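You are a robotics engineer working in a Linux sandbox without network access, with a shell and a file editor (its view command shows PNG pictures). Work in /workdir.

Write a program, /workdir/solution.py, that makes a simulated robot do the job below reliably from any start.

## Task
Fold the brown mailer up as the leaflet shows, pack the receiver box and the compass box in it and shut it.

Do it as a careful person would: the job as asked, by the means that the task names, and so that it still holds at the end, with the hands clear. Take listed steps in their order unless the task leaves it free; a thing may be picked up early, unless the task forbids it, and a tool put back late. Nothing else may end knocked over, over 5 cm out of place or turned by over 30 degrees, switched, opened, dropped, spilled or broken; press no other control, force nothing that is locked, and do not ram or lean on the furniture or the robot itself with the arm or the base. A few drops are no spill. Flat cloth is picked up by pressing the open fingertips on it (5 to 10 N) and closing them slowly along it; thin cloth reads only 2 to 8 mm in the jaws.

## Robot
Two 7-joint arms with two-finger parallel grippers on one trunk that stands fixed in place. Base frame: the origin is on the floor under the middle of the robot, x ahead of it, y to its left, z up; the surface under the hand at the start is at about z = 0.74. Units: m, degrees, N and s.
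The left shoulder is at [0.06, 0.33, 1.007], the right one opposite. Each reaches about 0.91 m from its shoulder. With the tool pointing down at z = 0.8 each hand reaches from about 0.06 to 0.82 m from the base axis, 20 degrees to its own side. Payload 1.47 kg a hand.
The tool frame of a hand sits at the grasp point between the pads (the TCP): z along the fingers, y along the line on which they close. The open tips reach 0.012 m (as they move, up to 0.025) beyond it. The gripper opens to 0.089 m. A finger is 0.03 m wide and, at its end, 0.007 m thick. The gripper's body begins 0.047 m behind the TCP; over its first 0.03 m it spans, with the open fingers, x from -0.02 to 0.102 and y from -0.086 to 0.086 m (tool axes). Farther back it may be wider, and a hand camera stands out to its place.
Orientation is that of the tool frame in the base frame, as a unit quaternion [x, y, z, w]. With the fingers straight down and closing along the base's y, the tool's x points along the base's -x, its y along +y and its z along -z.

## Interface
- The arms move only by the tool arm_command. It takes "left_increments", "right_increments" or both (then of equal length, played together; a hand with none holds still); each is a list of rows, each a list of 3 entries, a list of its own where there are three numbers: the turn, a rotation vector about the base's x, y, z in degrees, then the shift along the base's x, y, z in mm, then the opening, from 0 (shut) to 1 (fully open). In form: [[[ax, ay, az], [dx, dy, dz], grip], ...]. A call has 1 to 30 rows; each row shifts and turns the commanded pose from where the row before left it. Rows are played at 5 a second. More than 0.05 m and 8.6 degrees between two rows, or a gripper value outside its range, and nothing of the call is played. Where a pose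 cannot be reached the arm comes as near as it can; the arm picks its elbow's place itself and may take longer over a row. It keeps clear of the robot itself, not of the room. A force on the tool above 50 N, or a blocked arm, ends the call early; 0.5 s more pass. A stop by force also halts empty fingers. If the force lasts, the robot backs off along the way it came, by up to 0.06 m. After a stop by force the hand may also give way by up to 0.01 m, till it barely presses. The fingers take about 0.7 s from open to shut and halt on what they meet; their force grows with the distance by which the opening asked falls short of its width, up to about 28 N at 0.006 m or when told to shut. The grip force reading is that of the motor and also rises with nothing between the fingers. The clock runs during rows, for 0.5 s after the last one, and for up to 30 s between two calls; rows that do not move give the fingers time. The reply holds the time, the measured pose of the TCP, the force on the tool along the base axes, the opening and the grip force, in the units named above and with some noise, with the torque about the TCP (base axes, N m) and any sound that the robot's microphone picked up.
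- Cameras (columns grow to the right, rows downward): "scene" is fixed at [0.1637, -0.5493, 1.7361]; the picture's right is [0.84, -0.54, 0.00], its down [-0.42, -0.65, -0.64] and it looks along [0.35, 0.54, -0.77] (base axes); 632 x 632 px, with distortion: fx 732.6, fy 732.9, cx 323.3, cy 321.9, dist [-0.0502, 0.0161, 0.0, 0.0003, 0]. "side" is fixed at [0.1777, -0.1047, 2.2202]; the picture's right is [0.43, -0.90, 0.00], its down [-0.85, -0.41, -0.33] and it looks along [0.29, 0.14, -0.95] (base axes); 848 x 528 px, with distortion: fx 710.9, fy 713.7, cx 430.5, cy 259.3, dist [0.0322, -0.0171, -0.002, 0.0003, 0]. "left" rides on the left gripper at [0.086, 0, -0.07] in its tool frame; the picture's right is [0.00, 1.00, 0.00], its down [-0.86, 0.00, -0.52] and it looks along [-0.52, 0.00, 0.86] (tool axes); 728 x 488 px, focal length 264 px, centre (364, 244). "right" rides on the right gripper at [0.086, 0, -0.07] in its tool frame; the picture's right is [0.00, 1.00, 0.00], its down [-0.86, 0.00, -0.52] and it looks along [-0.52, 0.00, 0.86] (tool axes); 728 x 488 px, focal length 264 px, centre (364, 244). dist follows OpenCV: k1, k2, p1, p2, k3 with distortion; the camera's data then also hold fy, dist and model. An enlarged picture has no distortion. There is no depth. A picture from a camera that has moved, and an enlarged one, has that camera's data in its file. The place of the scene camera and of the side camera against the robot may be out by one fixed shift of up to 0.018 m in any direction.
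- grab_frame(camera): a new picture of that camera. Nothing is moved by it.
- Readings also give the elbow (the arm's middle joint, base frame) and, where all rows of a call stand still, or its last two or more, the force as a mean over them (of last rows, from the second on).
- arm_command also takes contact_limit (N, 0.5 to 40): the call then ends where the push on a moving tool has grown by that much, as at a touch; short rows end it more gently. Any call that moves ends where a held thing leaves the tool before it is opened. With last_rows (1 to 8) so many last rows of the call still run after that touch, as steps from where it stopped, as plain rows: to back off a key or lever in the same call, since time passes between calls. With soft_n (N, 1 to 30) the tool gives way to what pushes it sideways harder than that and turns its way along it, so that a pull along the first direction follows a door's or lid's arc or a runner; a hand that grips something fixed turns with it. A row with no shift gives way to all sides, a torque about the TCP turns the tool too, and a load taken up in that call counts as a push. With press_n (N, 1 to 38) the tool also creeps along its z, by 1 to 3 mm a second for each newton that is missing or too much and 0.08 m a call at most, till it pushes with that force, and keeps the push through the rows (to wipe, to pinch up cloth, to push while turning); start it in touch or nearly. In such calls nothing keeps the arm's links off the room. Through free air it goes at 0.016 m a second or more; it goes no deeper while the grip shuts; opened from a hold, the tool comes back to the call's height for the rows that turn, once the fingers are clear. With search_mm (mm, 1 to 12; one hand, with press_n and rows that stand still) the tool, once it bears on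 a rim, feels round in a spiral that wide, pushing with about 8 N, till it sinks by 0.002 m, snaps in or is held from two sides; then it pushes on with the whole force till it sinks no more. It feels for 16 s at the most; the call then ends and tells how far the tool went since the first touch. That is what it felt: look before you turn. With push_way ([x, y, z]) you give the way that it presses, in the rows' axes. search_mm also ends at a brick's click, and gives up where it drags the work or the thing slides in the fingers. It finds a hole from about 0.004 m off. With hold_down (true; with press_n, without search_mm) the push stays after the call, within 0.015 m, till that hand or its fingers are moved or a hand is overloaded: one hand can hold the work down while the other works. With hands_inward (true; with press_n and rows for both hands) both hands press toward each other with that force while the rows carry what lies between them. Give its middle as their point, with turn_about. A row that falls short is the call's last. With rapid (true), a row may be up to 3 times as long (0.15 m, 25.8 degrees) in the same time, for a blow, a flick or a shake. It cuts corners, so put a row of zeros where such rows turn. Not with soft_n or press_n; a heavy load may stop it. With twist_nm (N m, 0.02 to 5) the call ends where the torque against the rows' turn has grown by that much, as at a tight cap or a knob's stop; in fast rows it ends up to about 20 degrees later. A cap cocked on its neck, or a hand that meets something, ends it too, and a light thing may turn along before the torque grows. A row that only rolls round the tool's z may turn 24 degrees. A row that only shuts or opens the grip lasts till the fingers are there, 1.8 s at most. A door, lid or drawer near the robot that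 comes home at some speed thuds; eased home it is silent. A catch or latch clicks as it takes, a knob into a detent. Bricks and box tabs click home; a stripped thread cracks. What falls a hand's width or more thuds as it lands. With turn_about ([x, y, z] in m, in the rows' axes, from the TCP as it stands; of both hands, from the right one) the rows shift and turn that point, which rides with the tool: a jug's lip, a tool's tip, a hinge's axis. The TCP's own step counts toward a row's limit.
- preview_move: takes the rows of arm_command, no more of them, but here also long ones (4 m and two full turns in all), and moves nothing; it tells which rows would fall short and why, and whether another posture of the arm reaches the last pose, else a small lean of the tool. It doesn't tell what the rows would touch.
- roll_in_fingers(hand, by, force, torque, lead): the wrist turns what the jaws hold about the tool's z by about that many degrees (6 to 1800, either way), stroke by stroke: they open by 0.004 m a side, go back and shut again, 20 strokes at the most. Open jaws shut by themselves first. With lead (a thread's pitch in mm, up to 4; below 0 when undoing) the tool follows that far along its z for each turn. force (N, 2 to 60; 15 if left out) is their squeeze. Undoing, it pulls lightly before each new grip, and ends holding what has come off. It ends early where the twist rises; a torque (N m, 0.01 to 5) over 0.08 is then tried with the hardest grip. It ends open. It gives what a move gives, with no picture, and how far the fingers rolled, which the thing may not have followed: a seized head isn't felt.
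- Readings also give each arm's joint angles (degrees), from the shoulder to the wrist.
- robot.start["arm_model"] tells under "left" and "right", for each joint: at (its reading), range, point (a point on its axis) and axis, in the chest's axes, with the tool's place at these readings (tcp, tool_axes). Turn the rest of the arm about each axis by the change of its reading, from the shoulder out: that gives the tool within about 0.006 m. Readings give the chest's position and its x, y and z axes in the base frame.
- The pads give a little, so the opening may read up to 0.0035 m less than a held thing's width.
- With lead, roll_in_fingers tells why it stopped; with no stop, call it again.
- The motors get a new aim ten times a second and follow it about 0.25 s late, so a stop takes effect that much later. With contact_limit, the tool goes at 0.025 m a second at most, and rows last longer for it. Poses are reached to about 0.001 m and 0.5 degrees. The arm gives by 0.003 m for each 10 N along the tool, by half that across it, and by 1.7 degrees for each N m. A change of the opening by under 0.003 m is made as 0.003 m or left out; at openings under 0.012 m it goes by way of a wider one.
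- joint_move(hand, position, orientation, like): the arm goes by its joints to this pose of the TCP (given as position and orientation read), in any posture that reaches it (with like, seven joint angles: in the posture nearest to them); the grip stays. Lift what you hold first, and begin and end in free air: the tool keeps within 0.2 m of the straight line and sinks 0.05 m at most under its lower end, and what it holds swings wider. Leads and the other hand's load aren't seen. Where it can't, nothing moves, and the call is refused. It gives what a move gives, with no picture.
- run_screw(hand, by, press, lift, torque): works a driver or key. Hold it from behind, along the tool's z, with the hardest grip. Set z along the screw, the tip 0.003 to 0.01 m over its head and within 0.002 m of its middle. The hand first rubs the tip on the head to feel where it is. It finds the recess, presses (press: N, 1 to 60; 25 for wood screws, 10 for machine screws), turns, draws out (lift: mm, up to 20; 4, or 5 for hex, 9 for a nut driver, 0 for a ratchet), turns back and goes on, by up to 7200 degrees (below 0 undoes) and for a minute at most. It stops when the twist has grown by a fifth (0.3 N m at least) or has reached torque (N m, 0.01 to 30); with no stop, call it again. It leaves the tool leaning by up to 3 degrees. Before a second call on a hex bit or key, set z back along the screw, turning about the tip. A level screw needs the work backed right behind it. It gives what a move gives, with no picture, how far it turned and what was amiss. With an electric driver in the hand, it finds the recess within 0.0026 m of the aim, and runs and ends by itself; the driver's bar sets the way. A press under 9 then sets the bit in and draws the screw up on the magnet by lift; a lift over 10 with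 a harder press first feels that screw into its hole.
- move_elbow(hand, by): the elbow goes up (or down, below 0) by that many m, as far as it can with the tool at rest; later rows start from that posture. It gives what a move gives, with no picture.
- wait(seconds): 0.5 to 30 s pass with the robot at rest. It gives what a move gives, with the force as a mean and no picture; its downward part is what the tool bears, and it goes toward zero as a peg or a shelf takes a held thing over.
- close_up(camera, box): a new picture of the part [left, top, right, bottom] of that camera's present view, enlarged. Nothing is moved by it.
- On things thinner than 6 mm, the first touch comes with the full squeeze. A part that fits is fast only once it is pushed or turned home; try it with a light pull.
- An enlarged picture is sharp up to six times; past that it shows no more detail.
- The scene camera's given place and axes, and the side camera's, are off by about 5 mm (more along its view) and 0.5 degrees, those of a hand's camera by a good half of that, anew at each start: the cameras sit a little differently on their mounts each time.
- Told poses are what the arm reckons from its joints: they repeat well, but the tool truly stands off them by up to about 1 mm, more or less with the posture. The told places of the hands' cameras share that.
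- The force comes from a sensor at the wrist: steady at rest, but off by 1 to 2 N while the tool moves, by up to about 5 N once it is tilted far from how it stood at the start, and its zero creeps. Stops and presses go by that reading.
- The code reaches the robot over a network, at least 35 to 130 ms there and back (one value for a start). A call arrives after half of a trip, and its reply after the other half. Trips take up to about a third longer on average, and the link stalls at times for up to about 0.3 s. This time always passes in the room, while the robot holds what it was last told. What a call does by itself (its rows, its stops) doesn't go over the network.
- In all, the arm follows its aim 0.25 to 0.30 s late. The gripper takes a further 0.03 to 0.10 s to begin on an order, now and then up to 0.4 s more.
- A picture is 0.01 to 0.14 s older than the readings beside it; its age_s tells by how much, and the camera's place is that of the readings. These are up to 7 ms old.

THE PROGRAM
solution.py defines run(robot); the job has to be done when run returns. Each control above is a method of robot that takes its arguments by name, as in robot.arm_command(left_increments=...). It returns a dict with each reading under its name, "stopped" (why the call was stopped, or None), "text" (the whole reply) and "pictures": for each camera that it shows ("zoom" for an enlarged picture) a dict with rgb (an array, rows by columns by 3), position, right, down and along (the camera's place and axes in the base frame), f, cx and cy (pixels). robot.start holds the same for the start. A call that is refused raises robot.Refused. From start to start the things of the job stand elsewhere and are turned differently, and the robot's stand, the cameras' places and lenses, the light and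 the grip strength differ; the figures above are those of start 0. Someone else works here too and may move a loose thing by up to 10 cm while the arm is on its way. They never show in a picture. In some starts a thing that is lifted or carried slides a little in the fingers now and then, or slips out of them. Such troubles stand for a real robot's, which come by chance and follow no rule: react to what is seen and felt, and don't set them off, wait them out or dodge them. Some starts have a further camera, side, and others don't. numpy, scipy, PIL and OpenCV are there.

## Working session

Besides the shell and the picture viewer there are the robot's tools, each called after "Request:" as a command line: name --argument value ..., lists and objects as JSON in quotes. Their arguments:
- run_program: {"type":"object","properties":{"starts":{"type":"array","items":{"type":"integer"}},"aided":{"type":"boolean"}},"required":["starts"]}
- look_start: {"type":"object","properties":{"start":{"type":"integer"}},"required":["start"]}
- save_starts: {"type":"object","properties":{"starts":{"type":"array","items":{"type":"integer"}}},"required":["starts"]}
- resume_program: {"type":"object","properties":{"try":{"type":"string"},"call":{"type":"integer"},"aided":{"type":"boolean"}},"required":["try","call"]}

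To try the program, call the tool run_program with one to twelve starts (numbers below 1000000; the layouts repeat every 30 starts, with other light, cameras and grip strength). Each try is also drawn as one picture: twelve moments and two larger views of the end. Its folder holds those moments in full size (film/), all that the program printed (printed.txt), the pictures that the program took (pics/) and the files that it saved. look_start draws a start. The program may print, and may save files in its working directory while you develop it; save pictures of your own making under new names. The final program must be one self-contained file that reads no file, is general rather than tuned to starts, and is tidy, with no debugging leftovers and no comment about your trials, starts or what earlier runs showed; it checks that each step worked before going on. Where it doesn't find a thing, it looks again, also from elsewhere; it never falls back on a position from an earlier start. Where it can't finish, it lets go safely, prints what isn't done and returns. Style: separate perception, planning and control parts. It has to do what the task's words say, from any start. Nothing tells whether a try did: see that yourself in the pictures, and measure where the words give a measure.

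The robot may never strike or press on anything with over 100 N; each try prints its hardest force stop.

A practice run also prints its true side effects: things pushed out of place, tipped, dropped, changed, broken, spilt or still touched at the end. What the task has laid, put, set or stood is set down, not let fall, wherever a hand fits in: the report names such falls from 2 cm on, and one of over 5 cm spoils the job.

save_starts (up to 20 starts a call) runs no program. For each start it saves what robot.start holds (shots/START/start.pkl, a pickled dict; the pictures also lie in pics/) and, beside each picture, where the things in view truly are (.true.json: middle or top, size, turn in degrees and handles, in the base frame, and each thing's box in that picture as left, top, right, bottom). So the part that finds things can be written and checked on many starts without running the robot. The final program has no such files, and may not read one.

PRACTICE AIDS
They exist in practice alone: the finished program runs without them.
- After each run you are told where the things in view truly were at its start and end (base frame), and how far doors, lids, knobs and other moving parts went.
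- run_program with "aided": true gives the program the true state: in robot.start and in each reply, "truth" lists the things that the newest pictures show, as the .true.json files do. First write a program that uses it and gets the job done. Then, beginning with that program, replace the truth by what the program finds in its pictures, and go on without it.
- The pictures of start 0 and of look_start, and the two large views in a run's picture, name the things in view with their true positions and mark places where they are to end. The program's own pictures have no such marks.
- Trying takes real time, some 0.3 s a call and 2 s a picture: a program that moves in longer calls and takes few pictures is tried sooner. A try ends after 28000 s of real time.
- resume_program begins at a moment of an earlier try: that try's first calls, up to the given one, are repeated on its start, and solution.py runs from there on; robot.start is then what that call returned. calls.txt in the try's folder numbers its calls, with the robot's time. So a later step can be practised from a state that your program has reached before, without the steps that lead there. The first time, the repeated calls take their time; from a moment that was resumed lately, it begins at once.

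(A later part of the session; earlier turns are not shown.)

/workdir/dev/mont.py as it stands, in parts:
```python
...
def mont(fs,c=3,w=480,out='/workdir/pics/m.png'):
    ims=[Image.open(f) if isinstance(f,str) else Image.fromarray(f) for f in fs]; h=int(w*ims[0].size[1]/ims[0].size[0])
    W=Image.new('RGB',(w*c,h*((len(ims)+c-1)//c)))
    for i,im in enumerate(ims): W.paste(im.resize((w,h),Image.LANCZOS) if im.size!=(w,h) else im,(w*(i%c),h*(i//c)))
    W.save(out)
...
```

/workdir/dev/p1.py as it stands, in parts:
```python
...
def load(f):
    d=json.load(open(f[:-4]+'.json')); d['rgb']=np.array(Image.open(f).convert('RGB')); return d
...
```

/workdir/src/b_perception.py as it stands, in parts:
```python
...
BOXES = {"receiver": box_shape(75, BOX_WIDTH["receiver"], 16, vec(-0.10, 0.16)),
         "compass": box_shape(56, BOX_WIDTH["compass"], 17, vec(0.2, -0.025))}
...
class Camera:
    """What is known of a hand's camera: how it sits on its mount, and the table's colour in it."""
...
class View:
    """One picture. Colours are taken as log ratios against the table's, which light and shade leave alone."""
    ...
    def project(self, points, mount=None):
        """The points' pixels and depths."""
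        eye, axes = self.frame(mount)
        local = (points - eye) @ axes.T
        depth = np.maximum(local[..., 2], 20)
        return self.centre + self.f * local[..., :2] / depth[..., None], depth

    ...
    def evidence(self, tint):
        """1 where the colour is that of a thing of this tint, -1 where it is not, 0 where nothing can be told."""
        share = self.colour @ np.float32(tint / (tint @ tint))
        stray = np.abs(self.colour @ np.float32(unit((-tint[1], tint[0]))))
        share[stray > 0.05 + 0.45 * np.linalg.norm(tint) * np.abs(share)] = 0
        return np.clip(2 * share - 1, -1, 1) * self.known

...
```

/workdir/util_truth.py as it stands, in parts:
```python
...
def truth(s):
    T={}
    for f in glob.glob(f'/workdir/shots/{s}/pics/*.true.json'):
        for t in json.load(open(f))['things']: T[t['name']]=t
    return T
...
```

```bash
cd /workdir && cat src/e_job.py
```

```text
# ======================================================================================
# The job
# ======================================================================================

SETTING = 15
TRIES = 4
BOX_HAND = {"receiver": "left", "compass": "right"}


class Job:
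    """The steps of the job. Each checks its result, and can be begun anew with free hands."""

    def __init__(self, robot):
        self.arms = Arms(robot)
        self.eyes = Eyes(self.arms)
        self.holding = dict.fromkeys(HANDS)
        self.goal, self.ground = None, None

    @property
    def mailer(self):
        return self.eyes.mailer.place

    def angle(self, crease):
        return self.eyes.mailer.angles.get(crease, 0)

    def check(self, hand, crease, least, most, inside=False):
        """Looks whether the crease stands between these angles."""
        self.eyes.find_mailer(hand, inside)
        if not least <= self.angle(crease) <= most:
            raise Trouble(f"the {crease} stands at {self.angle(crease):.0f} degrees")

    # ---- Getting to the work and away from it

    def place(self, *poses):
        return [self.mailer.pose(pose) for pose in poses]

    def at(self, hand, *poses):
        """Poses planned for the left hand in the mailer's frame, for this hand in the base frame."""
        return self.place(*(mirrored(pose, SIDE[hand]) for pose in poses))

    def easiest(self, hand, choices):
        return min(choices, key=lambda poses: self.arms.model[hand].posture(poses)[0])

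    def enter(self, hand, poses, height=100):
        """Feels its way down to the first of the poses, in a posture that suits them all."""
        self.arms.travel(hand, [shifted(poses[0], UP * height), *poses[::3], poses[-1]], self.eyes.blocks())
        self.arms.move(hand, poses[0], pace=10, contact_limit=8)

    def rise(self, hand, height=150):
        self.arms.shift(hand, UP * max(1, TABLE + height - self.arms.aim[hand].p[2]))
        self.arms.trail[hand] = []

    def press(self, hand, pose, force):
        """Presses straight down from just over the pose, without dragging the card along."""
        self.arms.tare(hand)
        self.holding[hand] = "press"
        self.arms.move(hand, pose, settle=2)
        for level in (*steps(0, force, 7)[1:], force):
            self.arms.bear(hand, UP * level)
        log('pressing', hand)

    def hold_down(self, hand, pose, force):
        self.enter(hand, [shifted(pose, UP * 6)])
        self.press(hand, pose, force)

    def pinch(self, hand, what, poses, gap, least, most):
        self.enter(hand, [pose._replace(gap=gap) for pose in poses], 90)
        self.holding[hand] = what
        self.arms.pinch(hand, least, most)
        log('pinched ' + what, hand)

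    def let_go(self, hand):
        if self.holding[hand] == "press":
            for share in (0.5, 0):
                self.arms.bear(hand, UP * share * self.arms.force(hand)[2])
        elif self.holding[hand]:
            self.arms.grip(hand, max(30, self.arms.pose(hand).gap + 6))
        if self.holding[hand]:
            self.holding[hand] = None
            self.rise(hand)

    def free(self, hand):
        """Lets go of everything and makes room for this hand."""
        for each in HANDS:
            self.let_go(each)
        self.eyes.stand_by(OTHER[hand])

    def withdraw(self):
        """Takes both hands out of the work, the holding one last."""
        for hand in sorted(HANDS, key=lambda each: bool(self.holding[each])):
            self.arms.retrace(hand)
            self.let_go(hand)
        for hand in HANDS:
            self.eyes.stand_by(hand)

    def hold(self, hand, what):
        """Has this hand alone hold the front wall or its own side wall."""
        if self.holding[hand] == what:
            return
        self.free(hand)
        self.eyes.find_mailer(hand)
        if what == "front":
            self.pinch(hand, what, self.at(hand, front_wall_pinch(-45, 25, 83)), 50, 1.5, 5)
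            self.eyes.expect({"front": 83})
        else:
            self.pinch(hand, what, self.at(hand, wall_pinch(-25, 30, 20)), 36, 7, 13)
        self.eyes.find_mailer(OTHER[hand])

    def tilt(self, hand, angle, reach):
        """Rolls the pinched mailer so that its side away from this hand comes up."""
        pivot = self.mailer.point(X * SIDE[hand] * reach)
        self.arms.move(hand, swung(self.arms.aim[hand], pivot, self.mailer.R @ Y * SIDE[hand], angle), pace=5)

    # ---- The boxes

    def pick(self, hand, name, onward):
        """Takes the box by its long sides. Returns the hand's way through the places that onward gives for it."""
        width = BOX_WIDTH[name]
        for _ in range(3):
            box = self.eyes.find_box(hand, name)
            ways = [[box_grasp(place, width) for place in (turned, *onward(turned))] for turned in (box, box.moved(0, 0, 180))]
            way = self.easiest(hand, ways)
            self.arms.travel(hand, [shifted(way[0], UP * 100), *way], self.eyes.blocks())
            seen = self.eyes.fit_box([self.eyes.view(hand)], name, box, 12)
            if seen and np.linalg.norm(seen.origin - box.origin) < 6 and abs(wrap(seen.yaw - box.yaw, 90)) < 6:
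                break
        else:
            raise Trouble(f"the {name} box does not stay where it was seen")
        self.arms.grip(hand, width + 26)
        self.arms.move(hand, way[0]._replace(gap=width + 26), pace=10, contact_limit=8)
        self.holding[hand] = name
        self.arms.pinch(hand, width - 4, width + 6)
        log('picked ' + name, hand)
        return way[1:]

    def carry(self, hand, name, *poses):
        for pose in poses:
            self.arms.move(hand, pose)
            if self.arms.pose(hand).gap < BOX_WIDTH[name] - 5:
                self.eyes.boxes[name] = Place(*self.arms.pose(hand).p[:2], self.eyes.boxes[name].yaw)
                self.let_go(hand)
                raise Trouble(f"the {name} box slipped out")

    def set_down(self, hand, pose):
        """Lowers the box till it is borne, and lets go."""
        self.arms.follow(hand, [shifted(pose, -UP * 3)], pace=4, contact_limit=4)
        log('set down', hand)
        if self.arms.pose(hand).p[2] > pose.p[2] + 14:
            raise Trouble("the box met something on its way down")
        self.let_go(hand)

    def park(self, name):
        """Moves the box aside if it lies where the blank has to go."""
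        hand = BOX_HAND[name]
        spot = parking_place(self.eyes.table, self.ground, self.eyes.boxes[name], hand)
        if spot:
            self.free(hand)
            way = self.pick(hand, name, lambda box: [box.moved(0, 0, 0, 10), Place(spot.x, spot.y, box.yaw, 10)])
            self.carry(hand, name, *way)
            self.set_down(hand, shifted(way[-1], -UP * 10))
            self.eyes.boxes[name] = spot
            self.eyes.find_box(hand, name)

    def lies_inside(self, hand, name):
        """Looks into the mailer for the box."""
        slot = self.mailer.moved(SIDE[hand] * 31.5, 0, -90, CARD)
        view = self.eyes.view(hand, slot.origin + vec(-25, 0, 290), slot.origin - X * 40)
        place = self.eyes.fit_box([view], name, slot, 40)
        if place and (np.abs(self.mailer.local(place.origin)[:2]) < (HALF_LENGTH - 25, HALF_WIDTH - 20)).all():
            self.eyes.boxes[name] = place
            return True
        return False

    def pack(self, name):
        hand = BOX_HAND[name]
        self.free(hand)
        self.eyes.find_mailer(hand)
        *onward, slot = (self.mailer.moved(SIDE[hand] * x, y, -90, z)
                         for x, y, z in ((165, -15, 15), (150, -15, 76), (31.5, -5, 76), (31.5, 0, CARD)))
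        way = self.pick(hand, name, lambda box: [box.moved(0, 0, 0, 15), *onward])
        self.carry(hand, name, *way)
        self.set_down(hand, box_grasp(slot, BOX_WIDTH[name]))
        if not self.lies_inside(hand, name):
            raise Trouble(f"the {name} box does not lie in the mailer")

    # ---- The long walls

    def prise_front_wall(self, hand, push=16):
        """Pushes on the front wall's edge with that force and carries it up by friction."""
        arms, holder, back = self.arms, OTHER[hand], self.mailer.R @ Y
        camera = min((X, -X), key=lambda c: arms.model[hand].posture(self.at(holder, edge_lift(0, WALL, c)))[0])
        start, = self.at(holder, edge_lift(0, WALL + 8, camera))
        self.enter(hand, [shifted(start, UP * 10)])
        arms.tare(hand)
        squeeze, sink = -7.0, -1.0

        def go(*angles):
            arms.move(hand, *self.at(holder, *(shifted(edge_lift(a, WALL - squeeze, camera), -UP * sink) for a in angles)), pace=3, settle=2)
            log(f'prise {squeeze:.1f} {sink:.1f}', hand, holder)
        for level in (0, 0, 0.3 * push, 0.6 * push, 0.9 * push, push):
            if level:
                arms.bear(holder, UP * 31 + back * level / 2)
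                squeeze = max(squeeze, -2) + min(5, (level + arms.force(hand) @ back) / 1.5)
            sink += np.clip((4 - arms.force(hand)[2]) / 2.2, -1, 1.5)
            go(0)
        for a0, a1 in ((0, 10), (10, 22), (22, 35), (35, 52)):
            squeeze += np.clip((push + arms.force(hand) @ back) / 1.5, -2, 4)
            go(*steps(a0, a1, 3))
        arms.shift(hand, -back * 50, pace=5)
        arms.bear(holder, UP * 24)
        self.rise(hand, 110)
        self.eyes.expect({"front": 18})
        self.eyes.doubt("front", 40)
        self.check(hand, "front", 12, 45)

    def raise_front_wall(self):
        arms, eyes = self.arms, self.eyes
        press = card_press(BESIDE_NOTCH, 10, vec(-0.55, 0.4, 1))
        holder = "left" if arms.model["left"].posture(self.place(press))[0] < 120 else "right"
        hand = OTHER[holder]
        eyes.stand_by(hand)
        eyes.find_mailer(holder)
        self.hold_down(holder, *self.at(holder, press), 30)
        eyes.find_mailer(hand)
        if np.linalg.norm(self.at(holder, press)[0].p - arms.pose(holder).p) > 12:
            raise Trouble("the blank was moved before it was held")
        if self.angle("front") < 12:
            self.prise_front_wall(hand)
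        path = self.at(holder, shifted(front_wall_push(15), -Y * 15), *(front_wall_push(a) for a in steps(15, 145, 4)))
        self.enter(hand, path, 70)
        eyes.doubt("front", 100)
        arms.move(hand, *path, pace=6)
        arms.wait(SETTING)
        log('overfolded', hand, holder)
        arms.move(hand, *path[:12:-2], pace=10)
        self.rise(hand)
        self.free("right")
        self.check("right", "front", 70, 100, inside=True)

    def drag(self, goal):
        """Draws the mailer by its front wall."""
        hand = "right"
        self.eyes.stand_by("left")
        grasp = front_wall_pinch(-30, 0, 83)
        flipped = swung(grasp, grasp.p, grasp.R[:, 2], 180)
        path = self.easiest(hand, [[place.pose(pose) for place in drag_way(self.mailer, goal)] for pose in (grasp, flipped)])
        self.pinch(hand, "handle", path, 50, 1.5, 5)
        self.arms.move(hand, *path, pace=15)
        self.eyes.mailer = self.eyes.mailer._replace(place=goal)
        self.let_go(hand)

    def raise_back_wall(self):
        arms, eyes, holder, pusher = self.arms, self.eyes, "right", "left"
        self.hold(holder, "front")
        path = self.at(pusher, lid_push(10, -25), *(lid_push(a) for a in steps(10, 100, 5)), lid_press(105), lid_press(148))
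        self.enter(pusher, path, 90)
        eyes.doubt("back", 100)
        self.tilt(holder, 8, 215)
        arms.move(pusher, path[1], pace=8)
        self.tilt(holder, -8, 215)
        self.let_go(holder)
        self.hold_down(holder, *self.at(holder, card_press(-15, 0, vec(-0.7, -0.2, 1))), 20)
        arms.move(pusher, *self.at(pusher, *(lid_push(a) for a in steps(10, 100, 5))), pace=12)
        arms.wait(8)
        log('lid 100', pusher, holder)
        arms.move(pusher, *self.at(pusher, *(lid_push(a) for a in steps(100, 50, 5))), pace=15)
        eyes.expect({"back": 58})
        self.let_go(holder)
        self.hold_down(holder, *self.at(holder, card_press(-172, 0, vec(-0.45, 0, 1), 76)), 22)
        arms.move(pusher, *self.at(pusher, *(lid_push(a) for a in steps(50, 95, 5)), lid_press(105)), pace=10)
        arms.move(pusher, *self.at(pusher, *(lid_press(a) for a in steps(105, 148, 5))), pace=8)
        arms.wait(SETTING)
        log('set', pusher, holder)
        arms.move(pusher, *self.at(pusher, *(lid_press(a) for a in steps(148, 80, 8)), shifted(lid_press(80), vec(-110, 15, 20))), pace=12)
        eyes.expect({"back": 84, "lid": 0, "left wing": 10, "right wing": 0})
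        self.free(holder)
        self.check(holder, "back", 70, 100)

    # ---- The ears and the side walls

    def fold_ear(self, hand, end):
        arms, wall = self.arms, {1: "back", -1: "front"}[end]
        self.hold(OTHER[hand], "front")
        start = shifted(ear_push(end, 0, self.angle(wall)), end * Y * 12)
        path = self.at(hand, shifted(start, -X * 45), start, *(ear_push(end, a, self.angle(wall)) for a in steps(0, 152, 6)))
        self.enter(hand, path, 60)
        ear = f"{hand} {wall} ear"
        self.eyes.doubt(ear, 90)
        arms.move(hand, *path, pace=7, settle=1)
        arms.wait(SETTING)
        log(f'ear {end}', hand, OTHER[hand])
        back = [ear_push(end, a, self.angle(wall)) for a in steps(152, 70, 10)]
        arms.move(hand, *self.at(hand, *back, shifted(back[-1], vec(-50, 0, 20))), pace=10)
        self.eyes.expect({ear: 90})
        self.check(hand, ear, 60, 110)
        self.eyes.expect({ear: 90}, loose=False)

    def hold_ears(self, hand):
        """Pinches the tips of both ears, with both long walls leaning out alike."""
        self.hold(OTHER[hand], "front")
        lean = np.clip(self.angle("back"), 70, 80)
        self.arms.move(OTHER[hand], *self.at(OTHER[hand], front_wall_pinch(-45, 25, lean)), pace=3)
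        self.pinch(hand, "ears", self.at(hand, wall_pinch(1.5, 18, 4)), 40, 1.5, 7)
        self.let_go(OTHER[hand])
        self.eyes.expect({"front": lean})
        self.eyes.find_mailer(OTHER[hand])

    def square_walls(self, hand):
        """Pushes the pinched tips of both ears down, which sets both long walls upright."""
        arms = self.arms
        goal = arms.pose(hand).p - UP * 52 * sin(87.5 - self.angle("back"))
        for step in (8, *[3] * 9):
            arms.steer(hand, goal, step)
            if arms.pose(hand).p[2] - goal[2] < 0.5:
                break
        log(f'square {arms.pose(hand).p - goal}', hand)
        arms.relax(hand)

    def roll_side_wall(self, hand):
        """Raises the side wall and rolls it over the ears."""
        arms, holder = self.arms, OTHER[hand]
        first, curled = self.angle(holder + " wall") < 80, self.angle(hand + " top") > 0
        if first:
            self.hold_ears(holder)
        else:
            self.hold(holder, "side")
        if curled:
            lift = self.at(hand, shifted(curled_wall_lift(48), vec(-25, 0, 10)), *(curled_wall_lift(a) for a in steps(48, 90, 4)))
            roll = self.at(hand, *(side_wall_roll(a) for a in steps(75, 160, 5)))
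        else:
            lift = self.at(hand, shifted(side_wall_lift(20), -X * 40), *(side_wall_lift(a) for a in steps(20, 88, 4)),
                           *(side_wall_roll(a) for a in steps(0, 30, 5)))
            roll = self.at(hand, *(side_wall_roll(a) for a in steps(30, 160, 5)))
        self.enter(hand, lift + roll, 60)
        self.eyes.doubt(hand + " wall", 90)
        if not curled:
            tilt, reach = (7.5, 215) if first else (9, 95)
            self.tilt(holder, tilt, reach)
            arms.move(hand, lift[1], pace=8)
            self.tilt(holder, -tilt, reach)
        arms.move(hand, *lift[1:], pace=6)
        log('lifted', hand, holder)
        if first:
            self.square_walls(holder)
        self.eyes.expect({hand + " top": 50, hand + " inner": 55}, loose=False)
        arms.move(hand, *roll, pace=5)
        log('roll 160', hand, holder)

    def hook_tabs(self, hand):
        """Squeezes the inner wall against the ears, easing its tabs over the base, and draws them down into their slots."""
        arms = self.arms
        for height in (19, 23, 26, 29):
            arms.move(hand, *self.at(hand, wall_pinch(-28, height, 0, 6)), settle=4)
            log('squeezed', hand)
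            if arms.pose(hand).gap < 10.5:
                break
        arms.move(hand, *self.at(hand, wall_pinch(-28, 4, 0, 6)), pace=1, settle=2)
        log('slid', hand)
        arms.relax(hand)
        arms.grip(hand, 30)
        self.rise(hand, 100)

    def fold_side_wall(self, hand):
        arms, wall = self.arms, hand + " wall"
        arms.clicks = 0
        if self.angle(wall) < 80:
            self.roll_side_wall(hand)
            self.hook_tabs(hand)
        self.eyes.doubt(wall, 90)
        self.check(hand, wall, 84, 96)
        self.eyes.expect({wall: 90, hand + " top": 90, hand + " inner": 90, "front": 89}, loose=False)
        for force in (25, 33):
            self.hold_down(hand, *self.at(hand, wall_top_press(-EAR_X)), force)
            self.let_go(hand)
            if arms.clicks >= 2:
                break
        self.eyes.doubt(wall, 90)
        self.check(hand, wall, 86, 94)
        self.eyes.expect({wall: 90}, loose=False)

    # ---- The lid

    def fold_tuck(self):
        arms, hand = self.arms, "left"
        self.hold(OTHER[hand], "side")
        lid, tuck = self.angle("lid") + self.angle("back") - 90, self.angle("tuck")
        start = tuck_pinch(tuck, lid, 60)
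        path = self.at(hand, shifted(start, -X * 70), start, *(tuck_pinch(a, lid) for a in steps(tuck, 110, 6)))
        self.enter(hand, path, 10)
        self.eyes.doubt("tuck", 100)
        arms.move(hand, path[1], pace=12)
        arms.pinch(hand, 1.5, 5)
        arms.move(hand, *path[2:], pace=7)
        arms.wait(SETTING)
        log('tuck set', hand, OTHER[hand])
        arms.move(hand, *self.at(hand, *(tuck_pinch(a, lid) for a in steps(110, 65, 6))), pace=8)
        arms.grip(hand, 30)
        arms.shift(hand, OUTWARD[hand] * 90)
        self.eyes.expect({"tuck": 64})
        self.check(hand, "tuck", 50, 100)

    def fold_wing(self, hand):
        arms = self.arms
        self.hold(OTHER[hand], "side")
        lid = self.angle("lid")
        start = shifted(wing_push(-20, lid), Y * 8)
        path = self.at(hand, shifted(start, -X * 50), start, *(wing_push(a, lid) for a in steps(-20, 152, 6)))
        self.enter(hand, path, 40)
        self.eyes.doubt(hand + " wing", 90)
        arms.move(hand, *path, pace=7, settle=1)
        arms.wait(SETTING)
        log('wing set', hand, OTHER[hand])
        back = [wing_push(a, lid) for a in steps(152, 70, 10)]
        arms.move(hand, *self.at(hand, *back, shifted(back[-1], -X * 60)), pace=10)
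        self.eyes.expect({hand + " wing": 86})
        self.check(hand, hand + " wing", 70, 110)

    def shut(self):
        arms, hand, holder = self.arms, "right", "left"
        self.let_go(holder)
        self.hold_down(holder, *self.at(holder, wall_press()), 12)
        push = [shifted(lid_shut(0, reach=25), Y * 15), *(lid_shut(a, reach=np.interp(a, (0, 40), (25, 38))) for a in steps(0, 55, 5))]
        fold = [lid_shut(55, a) for a in steps(50, 113, 6)]
        lead = [lid_shut(a, 113) for a in steps(55, 68, 3)]
        press = [lid_shut(a, lean=-5) for a in steps(70, 93, 3)]
        self.enter(hand, self.at(hand, *push, *fold, *lead, *press), 70)
        self.eyes.doubt("lid", 96)
        for path in (push, fold + lead, press):
            arms.move(hand, *self.at(hand, *path), pace=5, settle=1)
            log('shutting', hand, holder)
        arms.wait(SETTING)
        self.rise(hand)
        self.eyes.expect({"lid": 90, "tuck": 90})
        self.free(hand)
        self.check(hand, "lid", 85, 97)

    # ---- The whole

    def plan(self):
        self.eyes.survey()
        self.goal = folding_place(self.eyes.table, self.mailer, self.eyes.boxes.values())
        self.ground = needed_ground(self.eyes.table, self.mailer, self.goal)

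    def recover(self):
        """Frees the hands and looks how things stand."""
        self.withdraw()
        if self.goal:
            self.eyes.find_mailer("right", inside=not self.angle("back"))
            for name in BOXES if self.angle("right wall") < 80 else ():
                self.eyes.find_box(BOX_HAND[name], name)
                self.park(name)

    def attempt(self, what, step):
        """Does the step, several times if need be; tells whether it has worked."""
        for count in range(TRIES):
            try:
                if count:
                    self.recover()
                step()
                return True
            except Trouble as trouble:
                print(f"Trying to {what}: {trouble}.")
                log(f'TROUBLE {trouble}', *HANDS)
        return False

    def steps(self):
        yield "find the things", self.plan
        for name in BOXES:
            yield f"move the {name} box out of the way", partial(self.park, name)
        yield "raise the front wall", self.raise_front_wall
        yield "turn the blank", lambda: self.drag(self.goal)
        yield "raise the back wall", self.raise_back_wall
        yield "move the mailer in from the edge", lambda: self.drag(inner_place(self.eyes.table, self.goal))
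        for hand, end in product(HANDS, (1, -1)):
            yield f"fold in a {hand} ear", partial(self.fold_ear, hand, end)
        for hand in HANDS:
            yield f"roll the {hand} side wall", partial(self.fold_side_wall, hand)
        for name in BOXES:
            yield f"pack the {name} box", partial(self.pack, name)
        yield "fold the tuck flap", self.fold_tuck
        for hand in HANDS:
            yield f"fold the {hand} wing", partial(self.fold_wing, hand)
        yield "shut the lid", self.shut
```

```bash
cd /workdir && cat src/z_dev.py; cat dev/base.py; cat dev/sub.py; cat dev/lg.sh; cat dev/m.py; cat util_truth.py; nproc; free -g; ls runs | tail -20
```

```text
from PIL import Image
import pickle, time, sys
np.set_printoptions(precision=1, suppress=True, linewidth=200, legacy='1.25')
DEV = dict(T={}, shots=[], n=0, out=[])
def say(*a): DEV['out'].append(' '.join(str(x) for x in a))
def tell(*a): say(*a); print(*a)
def _take(r):
    for t in r.get('truth') or []:
        o = DEV['T'].get(t['name'])
        if o and t['name'].endswith('box') and np.linalg.norm(np.subtract(o['centre'], t['centre'])) > .006 and not DEV['job'].holding[BOX_HAND[t['name'][:-4]]] == t['name'][:-4]: say(f"   MOVED [{DEV['n']}]", t['name'], o['centre'], t['centre'], t['yaw'])
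    for t in r.get('truth') or []: DEV['T'][t['name'].replace('brown mailer ', '')] = dict(t, n=DEV['n'])
_call = Arms.call
def _call2(self, name, **k):
    _call(self, name, **k); r = self.reading; DEV['n'] += 1; _take(r)
    for l in r['text'].split('\n'):
        if 'heard' in l: say(f"   SOUND [{DEV['n']}]", l)
    if r['stopped']: say(f"   STOPPED [{DEV['n']}]", r['stopped'][:110])
    if 'out of reach' in r['text']: say(f"   REACH [{DEV['n']}]", [l for l in r['text'].split('\n') if 'out of reach' in l][0][:200])
Arms.call = _call2
_picture = Arms.picture
def _picture2(self, hand):
    p = _picture(self, hand); DEV['n'] += 1; DEV['pic'] = p; return p
Arms.picture = _picture2
def short(n): return ''.join(w[0] for w in n.split()).upper() if ' ' in n else n
def truths(): return ' '.join(f"{short(n)}={t['now']:.0f}{'' if t.get('n',0)>=DEV['n']-2 else '?'}" for n, t in sorted(DEV['T'].items()) if 'now' in t and abs(t['now']) > 1.5)
def log(tag, *what):
    j = DEV['job']; a = j.arms; T = DEV['T']; o = f"[{DEV['n']} t{a.reading['time']:.0f}] {tag}"
    if what and isinstance(what[0], Fit):
        for f in what:
            if not isinstance(f, Fit): continue
            p = f.state.place; o += f" | {p.x:.1f} {p.y:.1f} {p.yaw:.1f} n{f.found} s{f.share:.2f}"
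        f = what[0]; p = f.state.place; m = T.get('brown mailer' if tag in ('look', 'survey', 'calibrated') else tag + ' box')
        if m: o += f" err {p.local(np.array(m['centre']) * 1000)[:2]} {wrap(m['yaw'] - p.yaw, 180):.1f}"
        if tag == 'look':
            o += f" {what[1]} " + ' '.join(f"{short(n)}={v:.0f}" for n, v in f.state.angles.items() if n in j.eyes.loose or v != j.eyes.mailer.angles.get(n)) + ' || ' + truths()
            v = what[2][0]; im = DEV['pic']['rgb'].copy(); _, _, px, nr = v.contour(MAILER, f.state)
            if len(px):
                w, fo, t = find_edges(v.evidence(MAILER.tint), px, nr, 3)
                for q, ff, tt, ww in zip(px, fo, t, w): cv2.circle(im, tuple(np.int32(q * 8)), 8, (0, 255, 0) if ff and abs(ww) < 1.5 else (255, 0, 0) if tt else (0, 0, 255), -1, shift=3)
            Image.fromarray(im).save(f"look{DEV['n']:03d}.jpg", quality=90)
        say(o); return
    if not j.eyes.mailer: return say(o)
    R = j.mailer.R
    for h in what:
        p = a.pose(h)
        o += f" |{h[0]} e{(p.p - a.aim[h].p) @ R} F{a.force(h) @ R} g{p.gap:.1f}/{a.aim[h].gap:.0f}"
    m = T.get('brown mailer')
    say(o, '|', truths(), *(('| off', j.mailer.local(np.array(m['centre']) * 1000), f"{m['yaw'] - j.mailer.yaw:.0f} tilt {m['tilt']}") if m else ()))
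def snapshot(j, i):
    e = j.eyes; pl = lambda p: p and (p.x, p.y, p.yaw, p.height)
    d = dict(step=i, n=DEV['n'], cams={h: (c.mount, c.table) for h, c in e.cameras.items()}, table=e.table and e.table.__dict__, mailer=e.mailer and (pl(e.mailer.place), e.mailer.angles), loose=e.loose, unsure=e.unsure,
             boxes={n: pl(p) for n, p in e.boxes.items()}, goal=pl(j.goal), holding=dict(j.holding), aim={h: tuple(j.arms.aim[h]) for h in HANDS}, zero=j.arms.zero, trail={h: [tuple(p) for p in t] for h, t in j.arms.trail.items()}, T=DEV['T'],
             extra={k: v for k, v in j.__dict__.items() if k not in ('arms', 'eyes', 'goal', 'holding')})
    pickle.dump(d, open(f'step{i:02d}.pkl', 'wb'))
def restore(j, d):
    e = j.eyes; DEV['n'] = d['n']; DEV['T'] = d['T']
    for h, (m, t) in d['cams'].items(): e.cameras[h].mount, e.cameras[h].table = m, t
    e.table = Table.__new__(Table); e.table.__dict__ = d['table']; e.mailer = State(Place(*d['mailer'][0]), d['mailer'][1]); e.loose = d['loose']; e.unsure = d.get('unsure', {})
    e.boxes = {n: Place(*p) for n, p in d['boxes'].items()}; j.goal = Place(*d['goal']); j.holding = d['holding']; j.arms.aim = {h: Pose(*p) for h, p in d['aim'].items()}; j.arms.zero = d['zero']
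    j.__dict__.update(d['extra']); j.arms.trail = {h: [Pose(*p) for p in t] for h, t in d.get('trail', dict(left=[], right=[])).items()}
def run(robot):
    for t in robot.start.get('truth') or []: DEV['T'][t['name'].replace('brown mailer ', '')] = t
    j = DEV['job'] = Job(robot); t0 = time.time(); first = 0
    if SAVED:
        import base64, zlib; d = pickle.loads(zlib.decompress(base64.b64decode(SAVED))); restore(j, d); first = d['step']
    try:
        script(j, first)
    except Trouble as e:
        tell(f"TROUBLE [{DEV['n']}]", e); log('end', 'left', 'right')
    finally:
        print(f"real {time.time() - t0:.0f} s, cpu {time.process_time():.0f}")
        open('log.txt', 'w').write('\n'.join(DEV['out']) + '\n')
def go(j, first=0, last=99):
    for i, (what, step) in enumerate(j.steps()):
        if first <= i <= last:
            snapshot(j, i); say(f"== {i} {what} [{DEV['n']}]")
            if not j.attempt(what, step): raise Trouble('gave up')
def script(j, first): go(j, first)
SAVED = None
import sys; sys.path[:0]=['/workdir','/workdir/dev']
import glob
for f in ['a_geometry']+[g.split('/')[-1][:-3] for g in sorted(glob.glob('/workdir/src/b_*.py'))]+['c_plan']: exec(open(f'/workdir/src/{f}.py').read())
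from util_truth import start, truth
np.set_printoptions(precision=1,suppress=True,linewidth=200)
def tplace(s,n='brown mailer'):
    t=truth(s)[n]; return Place(t['centre'][0]*1000,t['centre'][1]*1000,t['yaw'])
def sub(f,a,b):
    f='/workdir/src/'+{'a':'a_geometry','b':'b_perception','c':'c_plan','d':'d_control','e':'e_job','z':'z_dev'}.get(f,f)+'.py'
    s=open(f).read(); assert s.count(a)==1,(f,a,s.count(a)); open(f,'w').write(s.replace(a,b))
def between(f,a,b,new):
    f='/workdir/src/'+{'a':'a_geometry','b':'b_perception','c':'c_plan','d':'d_control','e':'e_job','z':'z_dev'}.get(f,f)+'.py'
    s=open(f).read(); assert s.count(a)==1,(f,a,s.count(a)); i=s.index(a); k=s.index(b,i) if b else len(s); open(f,'w').write(s[:i]+new+s[k:])
#!/bin/bash
# lg.sh RUNDIR [from-step]: a short log
sed -n "/== ${2:-[0-9]*} /,\$p" /workdir/runs/$1*/log.txt | grep -v "prise \|changed by as much" | sed 's/ | off.*//; s/LLW=10?\? //; s/ \(L\|R\)\(B\|F\)E=\(89\|90\|91\)?\?//g; s/ \(L\|R\)\(IW\|OW\|WT\)=\(90\|91\)?\?//g; s/  */ /g; s/\[ /[/g' | cut -c1-${3:-200}
import sys,glob
from PIL import Image
# montage of film frames: m.py run idx... 
d=glob.glob(f'/workdir/runs/{int(sys.argv[1]):03d}_*')[0]; fs=sorted(glob.glob(d+'/film/*.png')); ids=[int(a) for a in sys.argv[2:]]
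ims=[Image.open(fs[i]) for i in ids]; w,h=ims[0].size; c=min(3,len(ims))
W=Image.new('RGB',(w*c,h*((len(ims)+c-1)//c)))
for i,im in enumerate(ims): W.paste(im,(w*(i%c),h*(i//c)))
W.save('/workdir/pics/m.png'); print([fs[i].split('/')[-1] for i in ids])
import json,glob,pickle
def truth(s):
    T={}
    for f in glob.glob(f'/workdir/shots/{s}/pics/*.true.json'):
        for t in json.load(open(f))['things']: T[t['name']]=t
    return T
def start(s): return pickle.load(open(f'/workdir/shots/{s}/start.pkl','rb'))
2
               total        used        free      shared  buff/cache   available
Mem:               3           0           3           0           0           3
Swap:              0           0           0
051_start1
051_start10
051_start28
052_start1
053_start1
053_start11
053_start5
054_start11
055_start1
055_start11
055_start16
055_start5
056_start11
057_start11
058_start1
058_start10
058_start13
058_start16
058_start24
058_start28
```

View /workdir/start0/pics/000_scene.png

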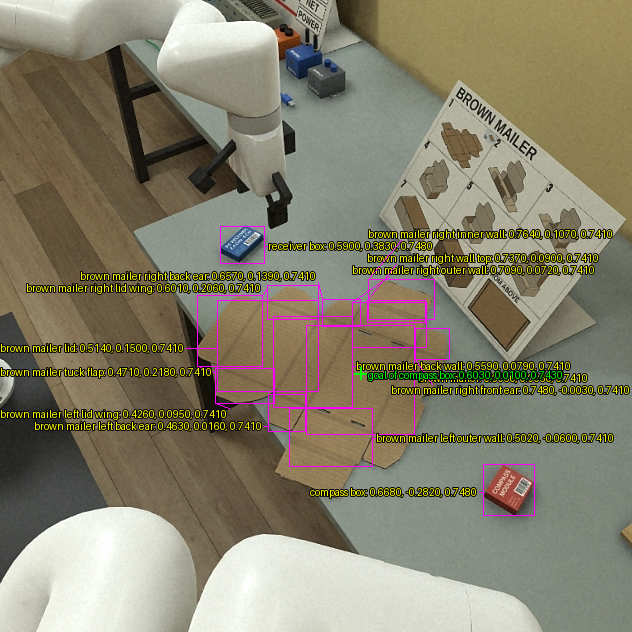

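```bash
cd /workdir && ls runs/058_start10 | head -30; ls runs/058_start10/pics | tr '\n' ' ' | cut -c1-1500; echo; dev/lg.sh 058_start10 13 220 | head -50; python3 -c "
from util_truth import *
T=truth(10)
for n,t in T.items(): print(n,{k:v for k,v in t.items() if k in ('centre','size','yaw')})" | grep -v "brown mailer "
```

```text
calls.txt
film
film.png
log.txt
look044.jpg
look057.jpg
look084.jpg
look093.jpg
look103.jpg
look116.jpg
look143.jpg
look152.jpg
look162.jpg
look175.jpg
look202.jpg
look218.jpg
look229.jpg
look236.jpg
look285.jpg
look300.jpg
look311.jpg
look324.jpg
look337.jpg
look348.jpg
look359.jpg
look372.jpg
look385.jpg
look400.jpg
look428.jpg
look447.jpg
000_left.json 000_left.png 000_right.json 000_right.png 000_scene.json 000_scene.png 000_side.json 000_side.png 005_left.json 005_left.png 010_right.json 010_right.png 015_left.json 015_left.png 019_left.json 019_left.png 024_right.json 024_right.png 028_right.json 028_right.png 033_left.json 033_left.png 037_left.json 037_left.png 052_left.json 052_left.png 056_left.json 056_left.png 073_right.json 073_right.png 106_right.json 106_right.png 117_right.json 117_right.png 120_left.json 120_left.png 124_right.json 124_right.png 128_left.json 128_left.png 143_right.json 143_right.png 174_right.json 174_right.png 184_right.json 184_right.png 188_left.json 188_left.png 191_right.json 191_right.png 195_left.json 195_left.png 210_right.json 210_right.png 239_right.json 239_right.png 257_right.json 257_right.png 269_right.json 269_right.png 277_left.json 277_left.png 330_right.json 330_right.png 346_right.json 346_right.png 358_left.json 358_left.png 372_left.json 372_left.png 386_left.json 386_left.png 397_left.json 397_left.png 409_right.json 409_right.png 423_right.json 423_right.png 437_right.json 437_right.png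 452_left.json 452_left.png 482_left.json 482_left.png 501_left.json 501_left.png 513_left.json 513_left.png 524_right.json 524_right.png 548_right.json 548_right.png 568_right.json 568_right.png 579_left.json 579_left.png 584_left.json 584_left.png 587_left.json 587_left.png 604_left.json 604_left.png 612_right.json 612_right.png 617_right.json 617_right.png 620_right.json 

== 13 pack the receiver box [511]
[522 t1194] look | 510.2 49.0 -90.2 n211 s0.94 err [0. -0.2] 0.2 left back=90 lid=-1 LW=9 RW=1 || BW=90 FW=90 LLW=9 LWT=89 RIW=89?
[527 t1201] receiver | 659.8 395.6 -38.7 n47 s0.75 err [0.1 1.8] -0.3
[530 t1206] receiver | 659.6 396.0 -38.0 n33 s0.69 err [0.5 1.7] -1.0
[533 t1214] picked receiver |l e[-0.2 0.1 0.2] F[-0.1 -0.4 -0.6] g44.5/0 | BW=90 FW=90? LLW=9 LWT=89 RIW=89?
[538 t1228] set down |l e[0. 0. 0.] F[-0.3 -0.1 -0.2] g44.5/0 | BW=90 FW=90 LLW=9 LWT=89 RIW=89
[546 t1242] receiver | 508.7 80.5 -180.1 n48 s1.00 err [-0.3 -0.5] 0.1
== 14 pack the compass box [546]
[554 t1254] look | 510.3 48.8 -90.6 n224 s0.93 err [-0.2 -0.3] 0.6 right back=91 lid=-1 LW=9 RW=0 || BW=90 FW=90 LLW=9? LWT=89 RIW=89
[559 t1262] compass | 531.4 -313.6 -89.9 n31 s0.74 err [-0.6 -2.4] 89.9
[562 t1267] compass | 531.6 -314.3 -90.3 n21 s0.50 err [-1.3 -2.6] -89.7
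[565 t1272] compass | 527.6 -314.5 -180.6 n30 s0.58 err [-1.4 -1.6] 0.6
[565 t1272] TROUBLE the right arm cannot reach |l e[0.5 -0.4 0. ] F[-0.2 -0.6 -1. ] g0.0/0 |r e[-0. 0.4 0.1] F[-0.4 0.2 0.5] g0.0/0 | BW=90? FW=90? LLW=9 LWT=89 RIW=89
[571 t1282] look | 510.1 48.5 -90.6 n221 s0.95 err [-0.5 -0.1] 0.6 right back=91 lid=-1 LW=9 RW=0 || BW=90 FW=90 LLW=9? LWT=89 RIW=89
[576 t1289] look | 510.1 48.8 -90.6 n236 s0.96 err [-0.2 -0.1] 0.6 right back=91 lid=-1 LW=9 RW=0 || BW=90 FW=90 LLW=9? LWT=89 RIW=89
[581 t1297] compass | 527.2 -313.6 -180.2 n37 s0.71 err [-1.8 -0.6] 0.2
[584 t1302] compass | 528.6 -314.3 -180.6 n26 s0.62 err [-0.4 -1.3] 0.6
[587 t1310] picked compass |r e[-0. -1.1 -0.1] F[-0. 0.1 0.4] g52.0/0 | BW=90? FW=90? LLW=9 LWT=89 RIW=89
[592 t1324] set down |r e[0. 0. 0.] F[-0.5 0.4 0.5] g52.0/0 | BW=90 FW=90 LLW=9? LWT=89 RIW=89
[600 t1339] compass | 501.6 16.1 -180.7 n19 s0.44 err [-2.4 -1.9] -0.3
[600 t1339] TROUBLE the compass box does not lie in the mailer |l e[0.5 -0.3 0. ] F[-0.2 -0.4 -1. ] g0.0/0 |r e[0.6 -0.1 -0.4] F[-0.5 0.1 0.4] g0.0/0 | BW=90 FW=90 LLW=9 LWT=89 RIW=89
[608 t1352] look | 510.3 48.8 -90.5 n222 s0.94 err [-0.2 -0.3] 0.5 right back=91 lid=-1 LW=9 RW=0 || BW=90 FW=90 LLW=9? LWT=89 RIW=89
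[613 t1358] look | 510.3 48.8 -90.5 n236 s0.94 err [-0.2 -0.4] 0.5 right back=91 lid=-1 LW=9 RW=0 || BW=90 FW=90 LLW=9? LWT=89 RIW=89
[618 t1365] compass | 419.2 -313.6 -90.2 n0 s0.00 err [-331.9 83.8] 89.2
[629 t1381] compass | 502.0 19.8 -1.0 n29 s0.57 err [2. -1.8] -0.0
[634 t1394] compass | 506.9 17.3 -0.2 n17 s0.53 err [-2.9 0.7] -0.8
 MOVED [637] receiver box [0.51, 0.083, 0.751] [0.509, 0.092, 0.751] -2.0
 STOPPED [637] stopped in row 1 (right hand): the held thing left the tool; the commanded pose is now the measured one
 MOVED [638] receiver box [0.509, 0.092, 0.751] [0.51, 0.099, 0.751] -1.0
[638 t1404] TROUBLE the right jaws shut to 0.0 mm |l e[-0.4 -0.3 0.3] F[-0.3 -1.1 -0.7] g0.0/0 |r e[-3. 6.1 15.6] F[3.7 -1.1 28.8] g0.0/0 | BW=90 FW=90 LLW=9? LWT=89 RIW=89
 MOVED [639] receiver box [0.51, 0.099, 0.751] [0.501, 0.106, 0.751] 1.0
[651 t1429] look | 505.5 49.9 -90.2 n222 s0.96 err [-0.1 -0.5] 0.2 right back=91 lid=-2 LW=9 RW=0 || BW=90 FW=90 LLW=9 LWT=89 RIW=89
[656 t1436] look | 505.6 49.7 -90.1 n248 s0.96 err [-0.3 -0.6] 0.1 right back=91 lid=-1 LW=9 RW=1 || BW=90 FW=90 LLW=9? LWT=89 RIW=89
[661 t1444] compass | 498.9 56.7 1.2 n41 s0.76 err [3.1 1.2] -0.2
[666 t1458] compass | 503.6 57.5 0.9 n31 s0.78 err [-1.6 0.6] 0.1
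 MOVED [669] receiver box [0.501, 0.106, 0.751] [0.504, 0.127, 0.751] 1.0
 STOPPED [669] stopped in row 2 (right hand): the force on the tool passed its limit at 50 N (the readings are from after the
[669 t1467] TROUBLE the right hand was stopped: stopped in row 2 (right hand): the force on the tool passed its limit at 50 N (the readings are from after the stop); the commanded pose is now the measured one |l e[0. 0. 
TROUBLE [669] gave up
[669 t1467] end |l e[0. 0. 0.] F[-0.2 -0.5 -0.8] g0.0/0 |r e[0. 0. 0.] F[-0.8 -0.7 3.2] g19.3/78 | BW=90 FW=90 LIW=92 LLW=9 LWT=88 RIW=89
receiver box {'centre': [0.549, 0.267, 0.748], 'size': [0.075, 0.045, 0.016], 'yaw': 141.0}
compass box {'centre': [0.529, -0.313, 0.748], 'size': [0.056, 0.052, 0.017], 'yaw': 0.0}
```

```bash
cd /workdir && ls runs/058_start10/pics | tr '\n' ' ' | tail -c 900; echo; cat runs/058_start10/pics/620_right.json | head -c 900; echo; ls runs/058_start10/pics/*.true.json 2>/dev/null | head -3; cat dev/mont.py; head -30 runs/058_start10/calls.txt
```

```text
json 437_right.png 452_left.json 452_left.png 482_left.json 482_left.png 501_left.json 501_left.png 513_left.json 513_left.png 524_right.json 524_right.png 548_right.json 548_right.png 568_right.json 568_right.png 579_left.json 579_left.png 584_left.json 584_left.png 587_left.json 587_left.png 604_left.json 604_left.png 612_right.json 612_right.png 617_right.json 617_right.png 620_right.json 620_right.png 623_right.json 623_right.png 629_right.json 629_right.png 635_right.json 635_right.png 640_right.json 640_right.png 643_right.json 643_right.png 659_right.json 659_right.png 667_right.json 667_right.png 673_right.json 673_right.png 678_right.json 678_right.png 681_left.json 681_left.png 684_right.json 684_right.png 689_right.json 689_right.png 694_right.json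 694_right.png 712_right.json 712_right.png 717_right.json 717_right.png 722_right.json 722_right.png 727_right.json 727_right.png 
{"position": [0.5313, -0.2282, 0.9388], "right": [1.0, 0.0037, -0.0037], "down": [0.005, -0.8563, 0.5166], "along": [-0.0012, -0.5166, -0.8563], "f": 264.1, "cx": 364.0, "cy": 244.0, "age_s": 0.068}
import sys,glob
from PIL import Image
def mont(fs,c=3,w=480,out='/workdir/pics/m.png'):
    ims=[Image.open(f) if isinstance(f,str) else Image.fromarray(f) for f in fs]; h=int(w*ims[0].size[1]/ims[0].size[0])
    W=Image.new('RGB',(w*c,h*((len(ims)+c-1)//c)))
    for i,im in enumerate(ims): W.paste(im.resize((w,h),Image.LANCZOS) if im.size!=(w,h) else im,(w*(i%c),h*(i//c)))
    W.save(out)
if __name__=='__main__': mont(sys.argv[3:],int(sys.argv[1]),int(sys.argv[2]))
1 2.3 s arm_command
2 6.4 s joint_move
3 7.5 s wait
4 7.7 s grab_frame
5 10.3 s arm_command
6 14.1 s joint_move
7 15.3 s wait
8 15.4 s grab_frame
9 21.5 s joint_move
10 24.8 s joint_move
11 25.9 s wait
12 26.1 s grab_frame
13 31.1 s joint_move
14 32.2 s wait
15 32.3 s grab_frame
16 35.6 s joint_move
17 38.3 s joint_move
18 39.4 s wait
19 39.5 s grab_frame
20 44.8 s joint_move
21 46.0 s wait
22 46.1 s grab_frame
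23 52.7 s joint_move
24 54.8 s joint_move
25 55.9 s wait
26 56.0 s grab_frame
27 59.9 s joint_move
28 61.0 s wait
29 61.1 s grab_frame
30 63.2 s arm_command
```

```bash
cd /workdir && cat > dev/pics.py <<'EOF'
exec(open('/workdir/dev/base.py').read())
import json, pickle, re
from PIL import Image
from mont import mont
def pic(f):
    d=json.load(open(f[:-4]+'.json')); d['rgb']=np.array(Image.open(f).convert('RGB')); return d
def runpics(run):
    """call number -> (hand, file)"""
    d=glob.glob(f'/workdir/runs/{run}')[0]
    calls=[int(l.split()[0]) for l in open(d+'/calls.txt') if 'grab_frame' in l]
    fs=sorted(f for f in glob.glob(d+'/pics/*.png') if not f.split('/')[-1].startswith('000'))
    fs.sort(key=lambda f:int(f.split('/')[-1].split('_')[0]))
    return {c:(f.split('_')[-1][:-4],f) for c,f in zip(calls[-len(fs):],fs)}
def cams(run,step=3):
    d=pickle.load(open(glob.glob(f'/workdir/runs/{run}/step{step:02d}.pkl')[0],'rb')); C={}
    for h,(m,t) in d['cams'].items(): C[h]=Camera(); C[h].mount,C[h].table=m,t
    return C,d
NOBODY=np.array([[0,0,5000.,1]])
def crop(v,rgb,p,r=45,k=4):
    px=v.project(np.array([p]))[0][0]; x,y=np.int32(px); im=np.pad(rgb,((r,r),(r,r))+((0,0),)*(rgb.ndim-2))[y:y+2*r,x:x+2*r]
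    return cv2.resize(im,None,fx=k,fy=k,interpolation=cv2.INTER_NEAREST)
EOF
cat > dev/c1.py <<'EOF'
exec(open('/workdir/dev/pics.py').read())
ims=[]
for run,calls,p in (('058_start10',(559,562,565,584),(529,-313,757)),('058_start10',(600,634),(503,18,760))):
    P=runpics(run); C,_=cams(run)
    for c in calls:
        h,f=P[c]; d=pic(f); v=View(d,C[h],NOBODY)
        ims.append(crop(v,d['rgb'],p,60,3)); e=v.evidence(BOXES['compass'].tint); ims.append(np.dstack([crop(v,np.uint8(e*127+127),p,60,3)]*3))
mont(ims,4,360)
EOF
python3 dev/c1.py
```

```text
(no output)
```

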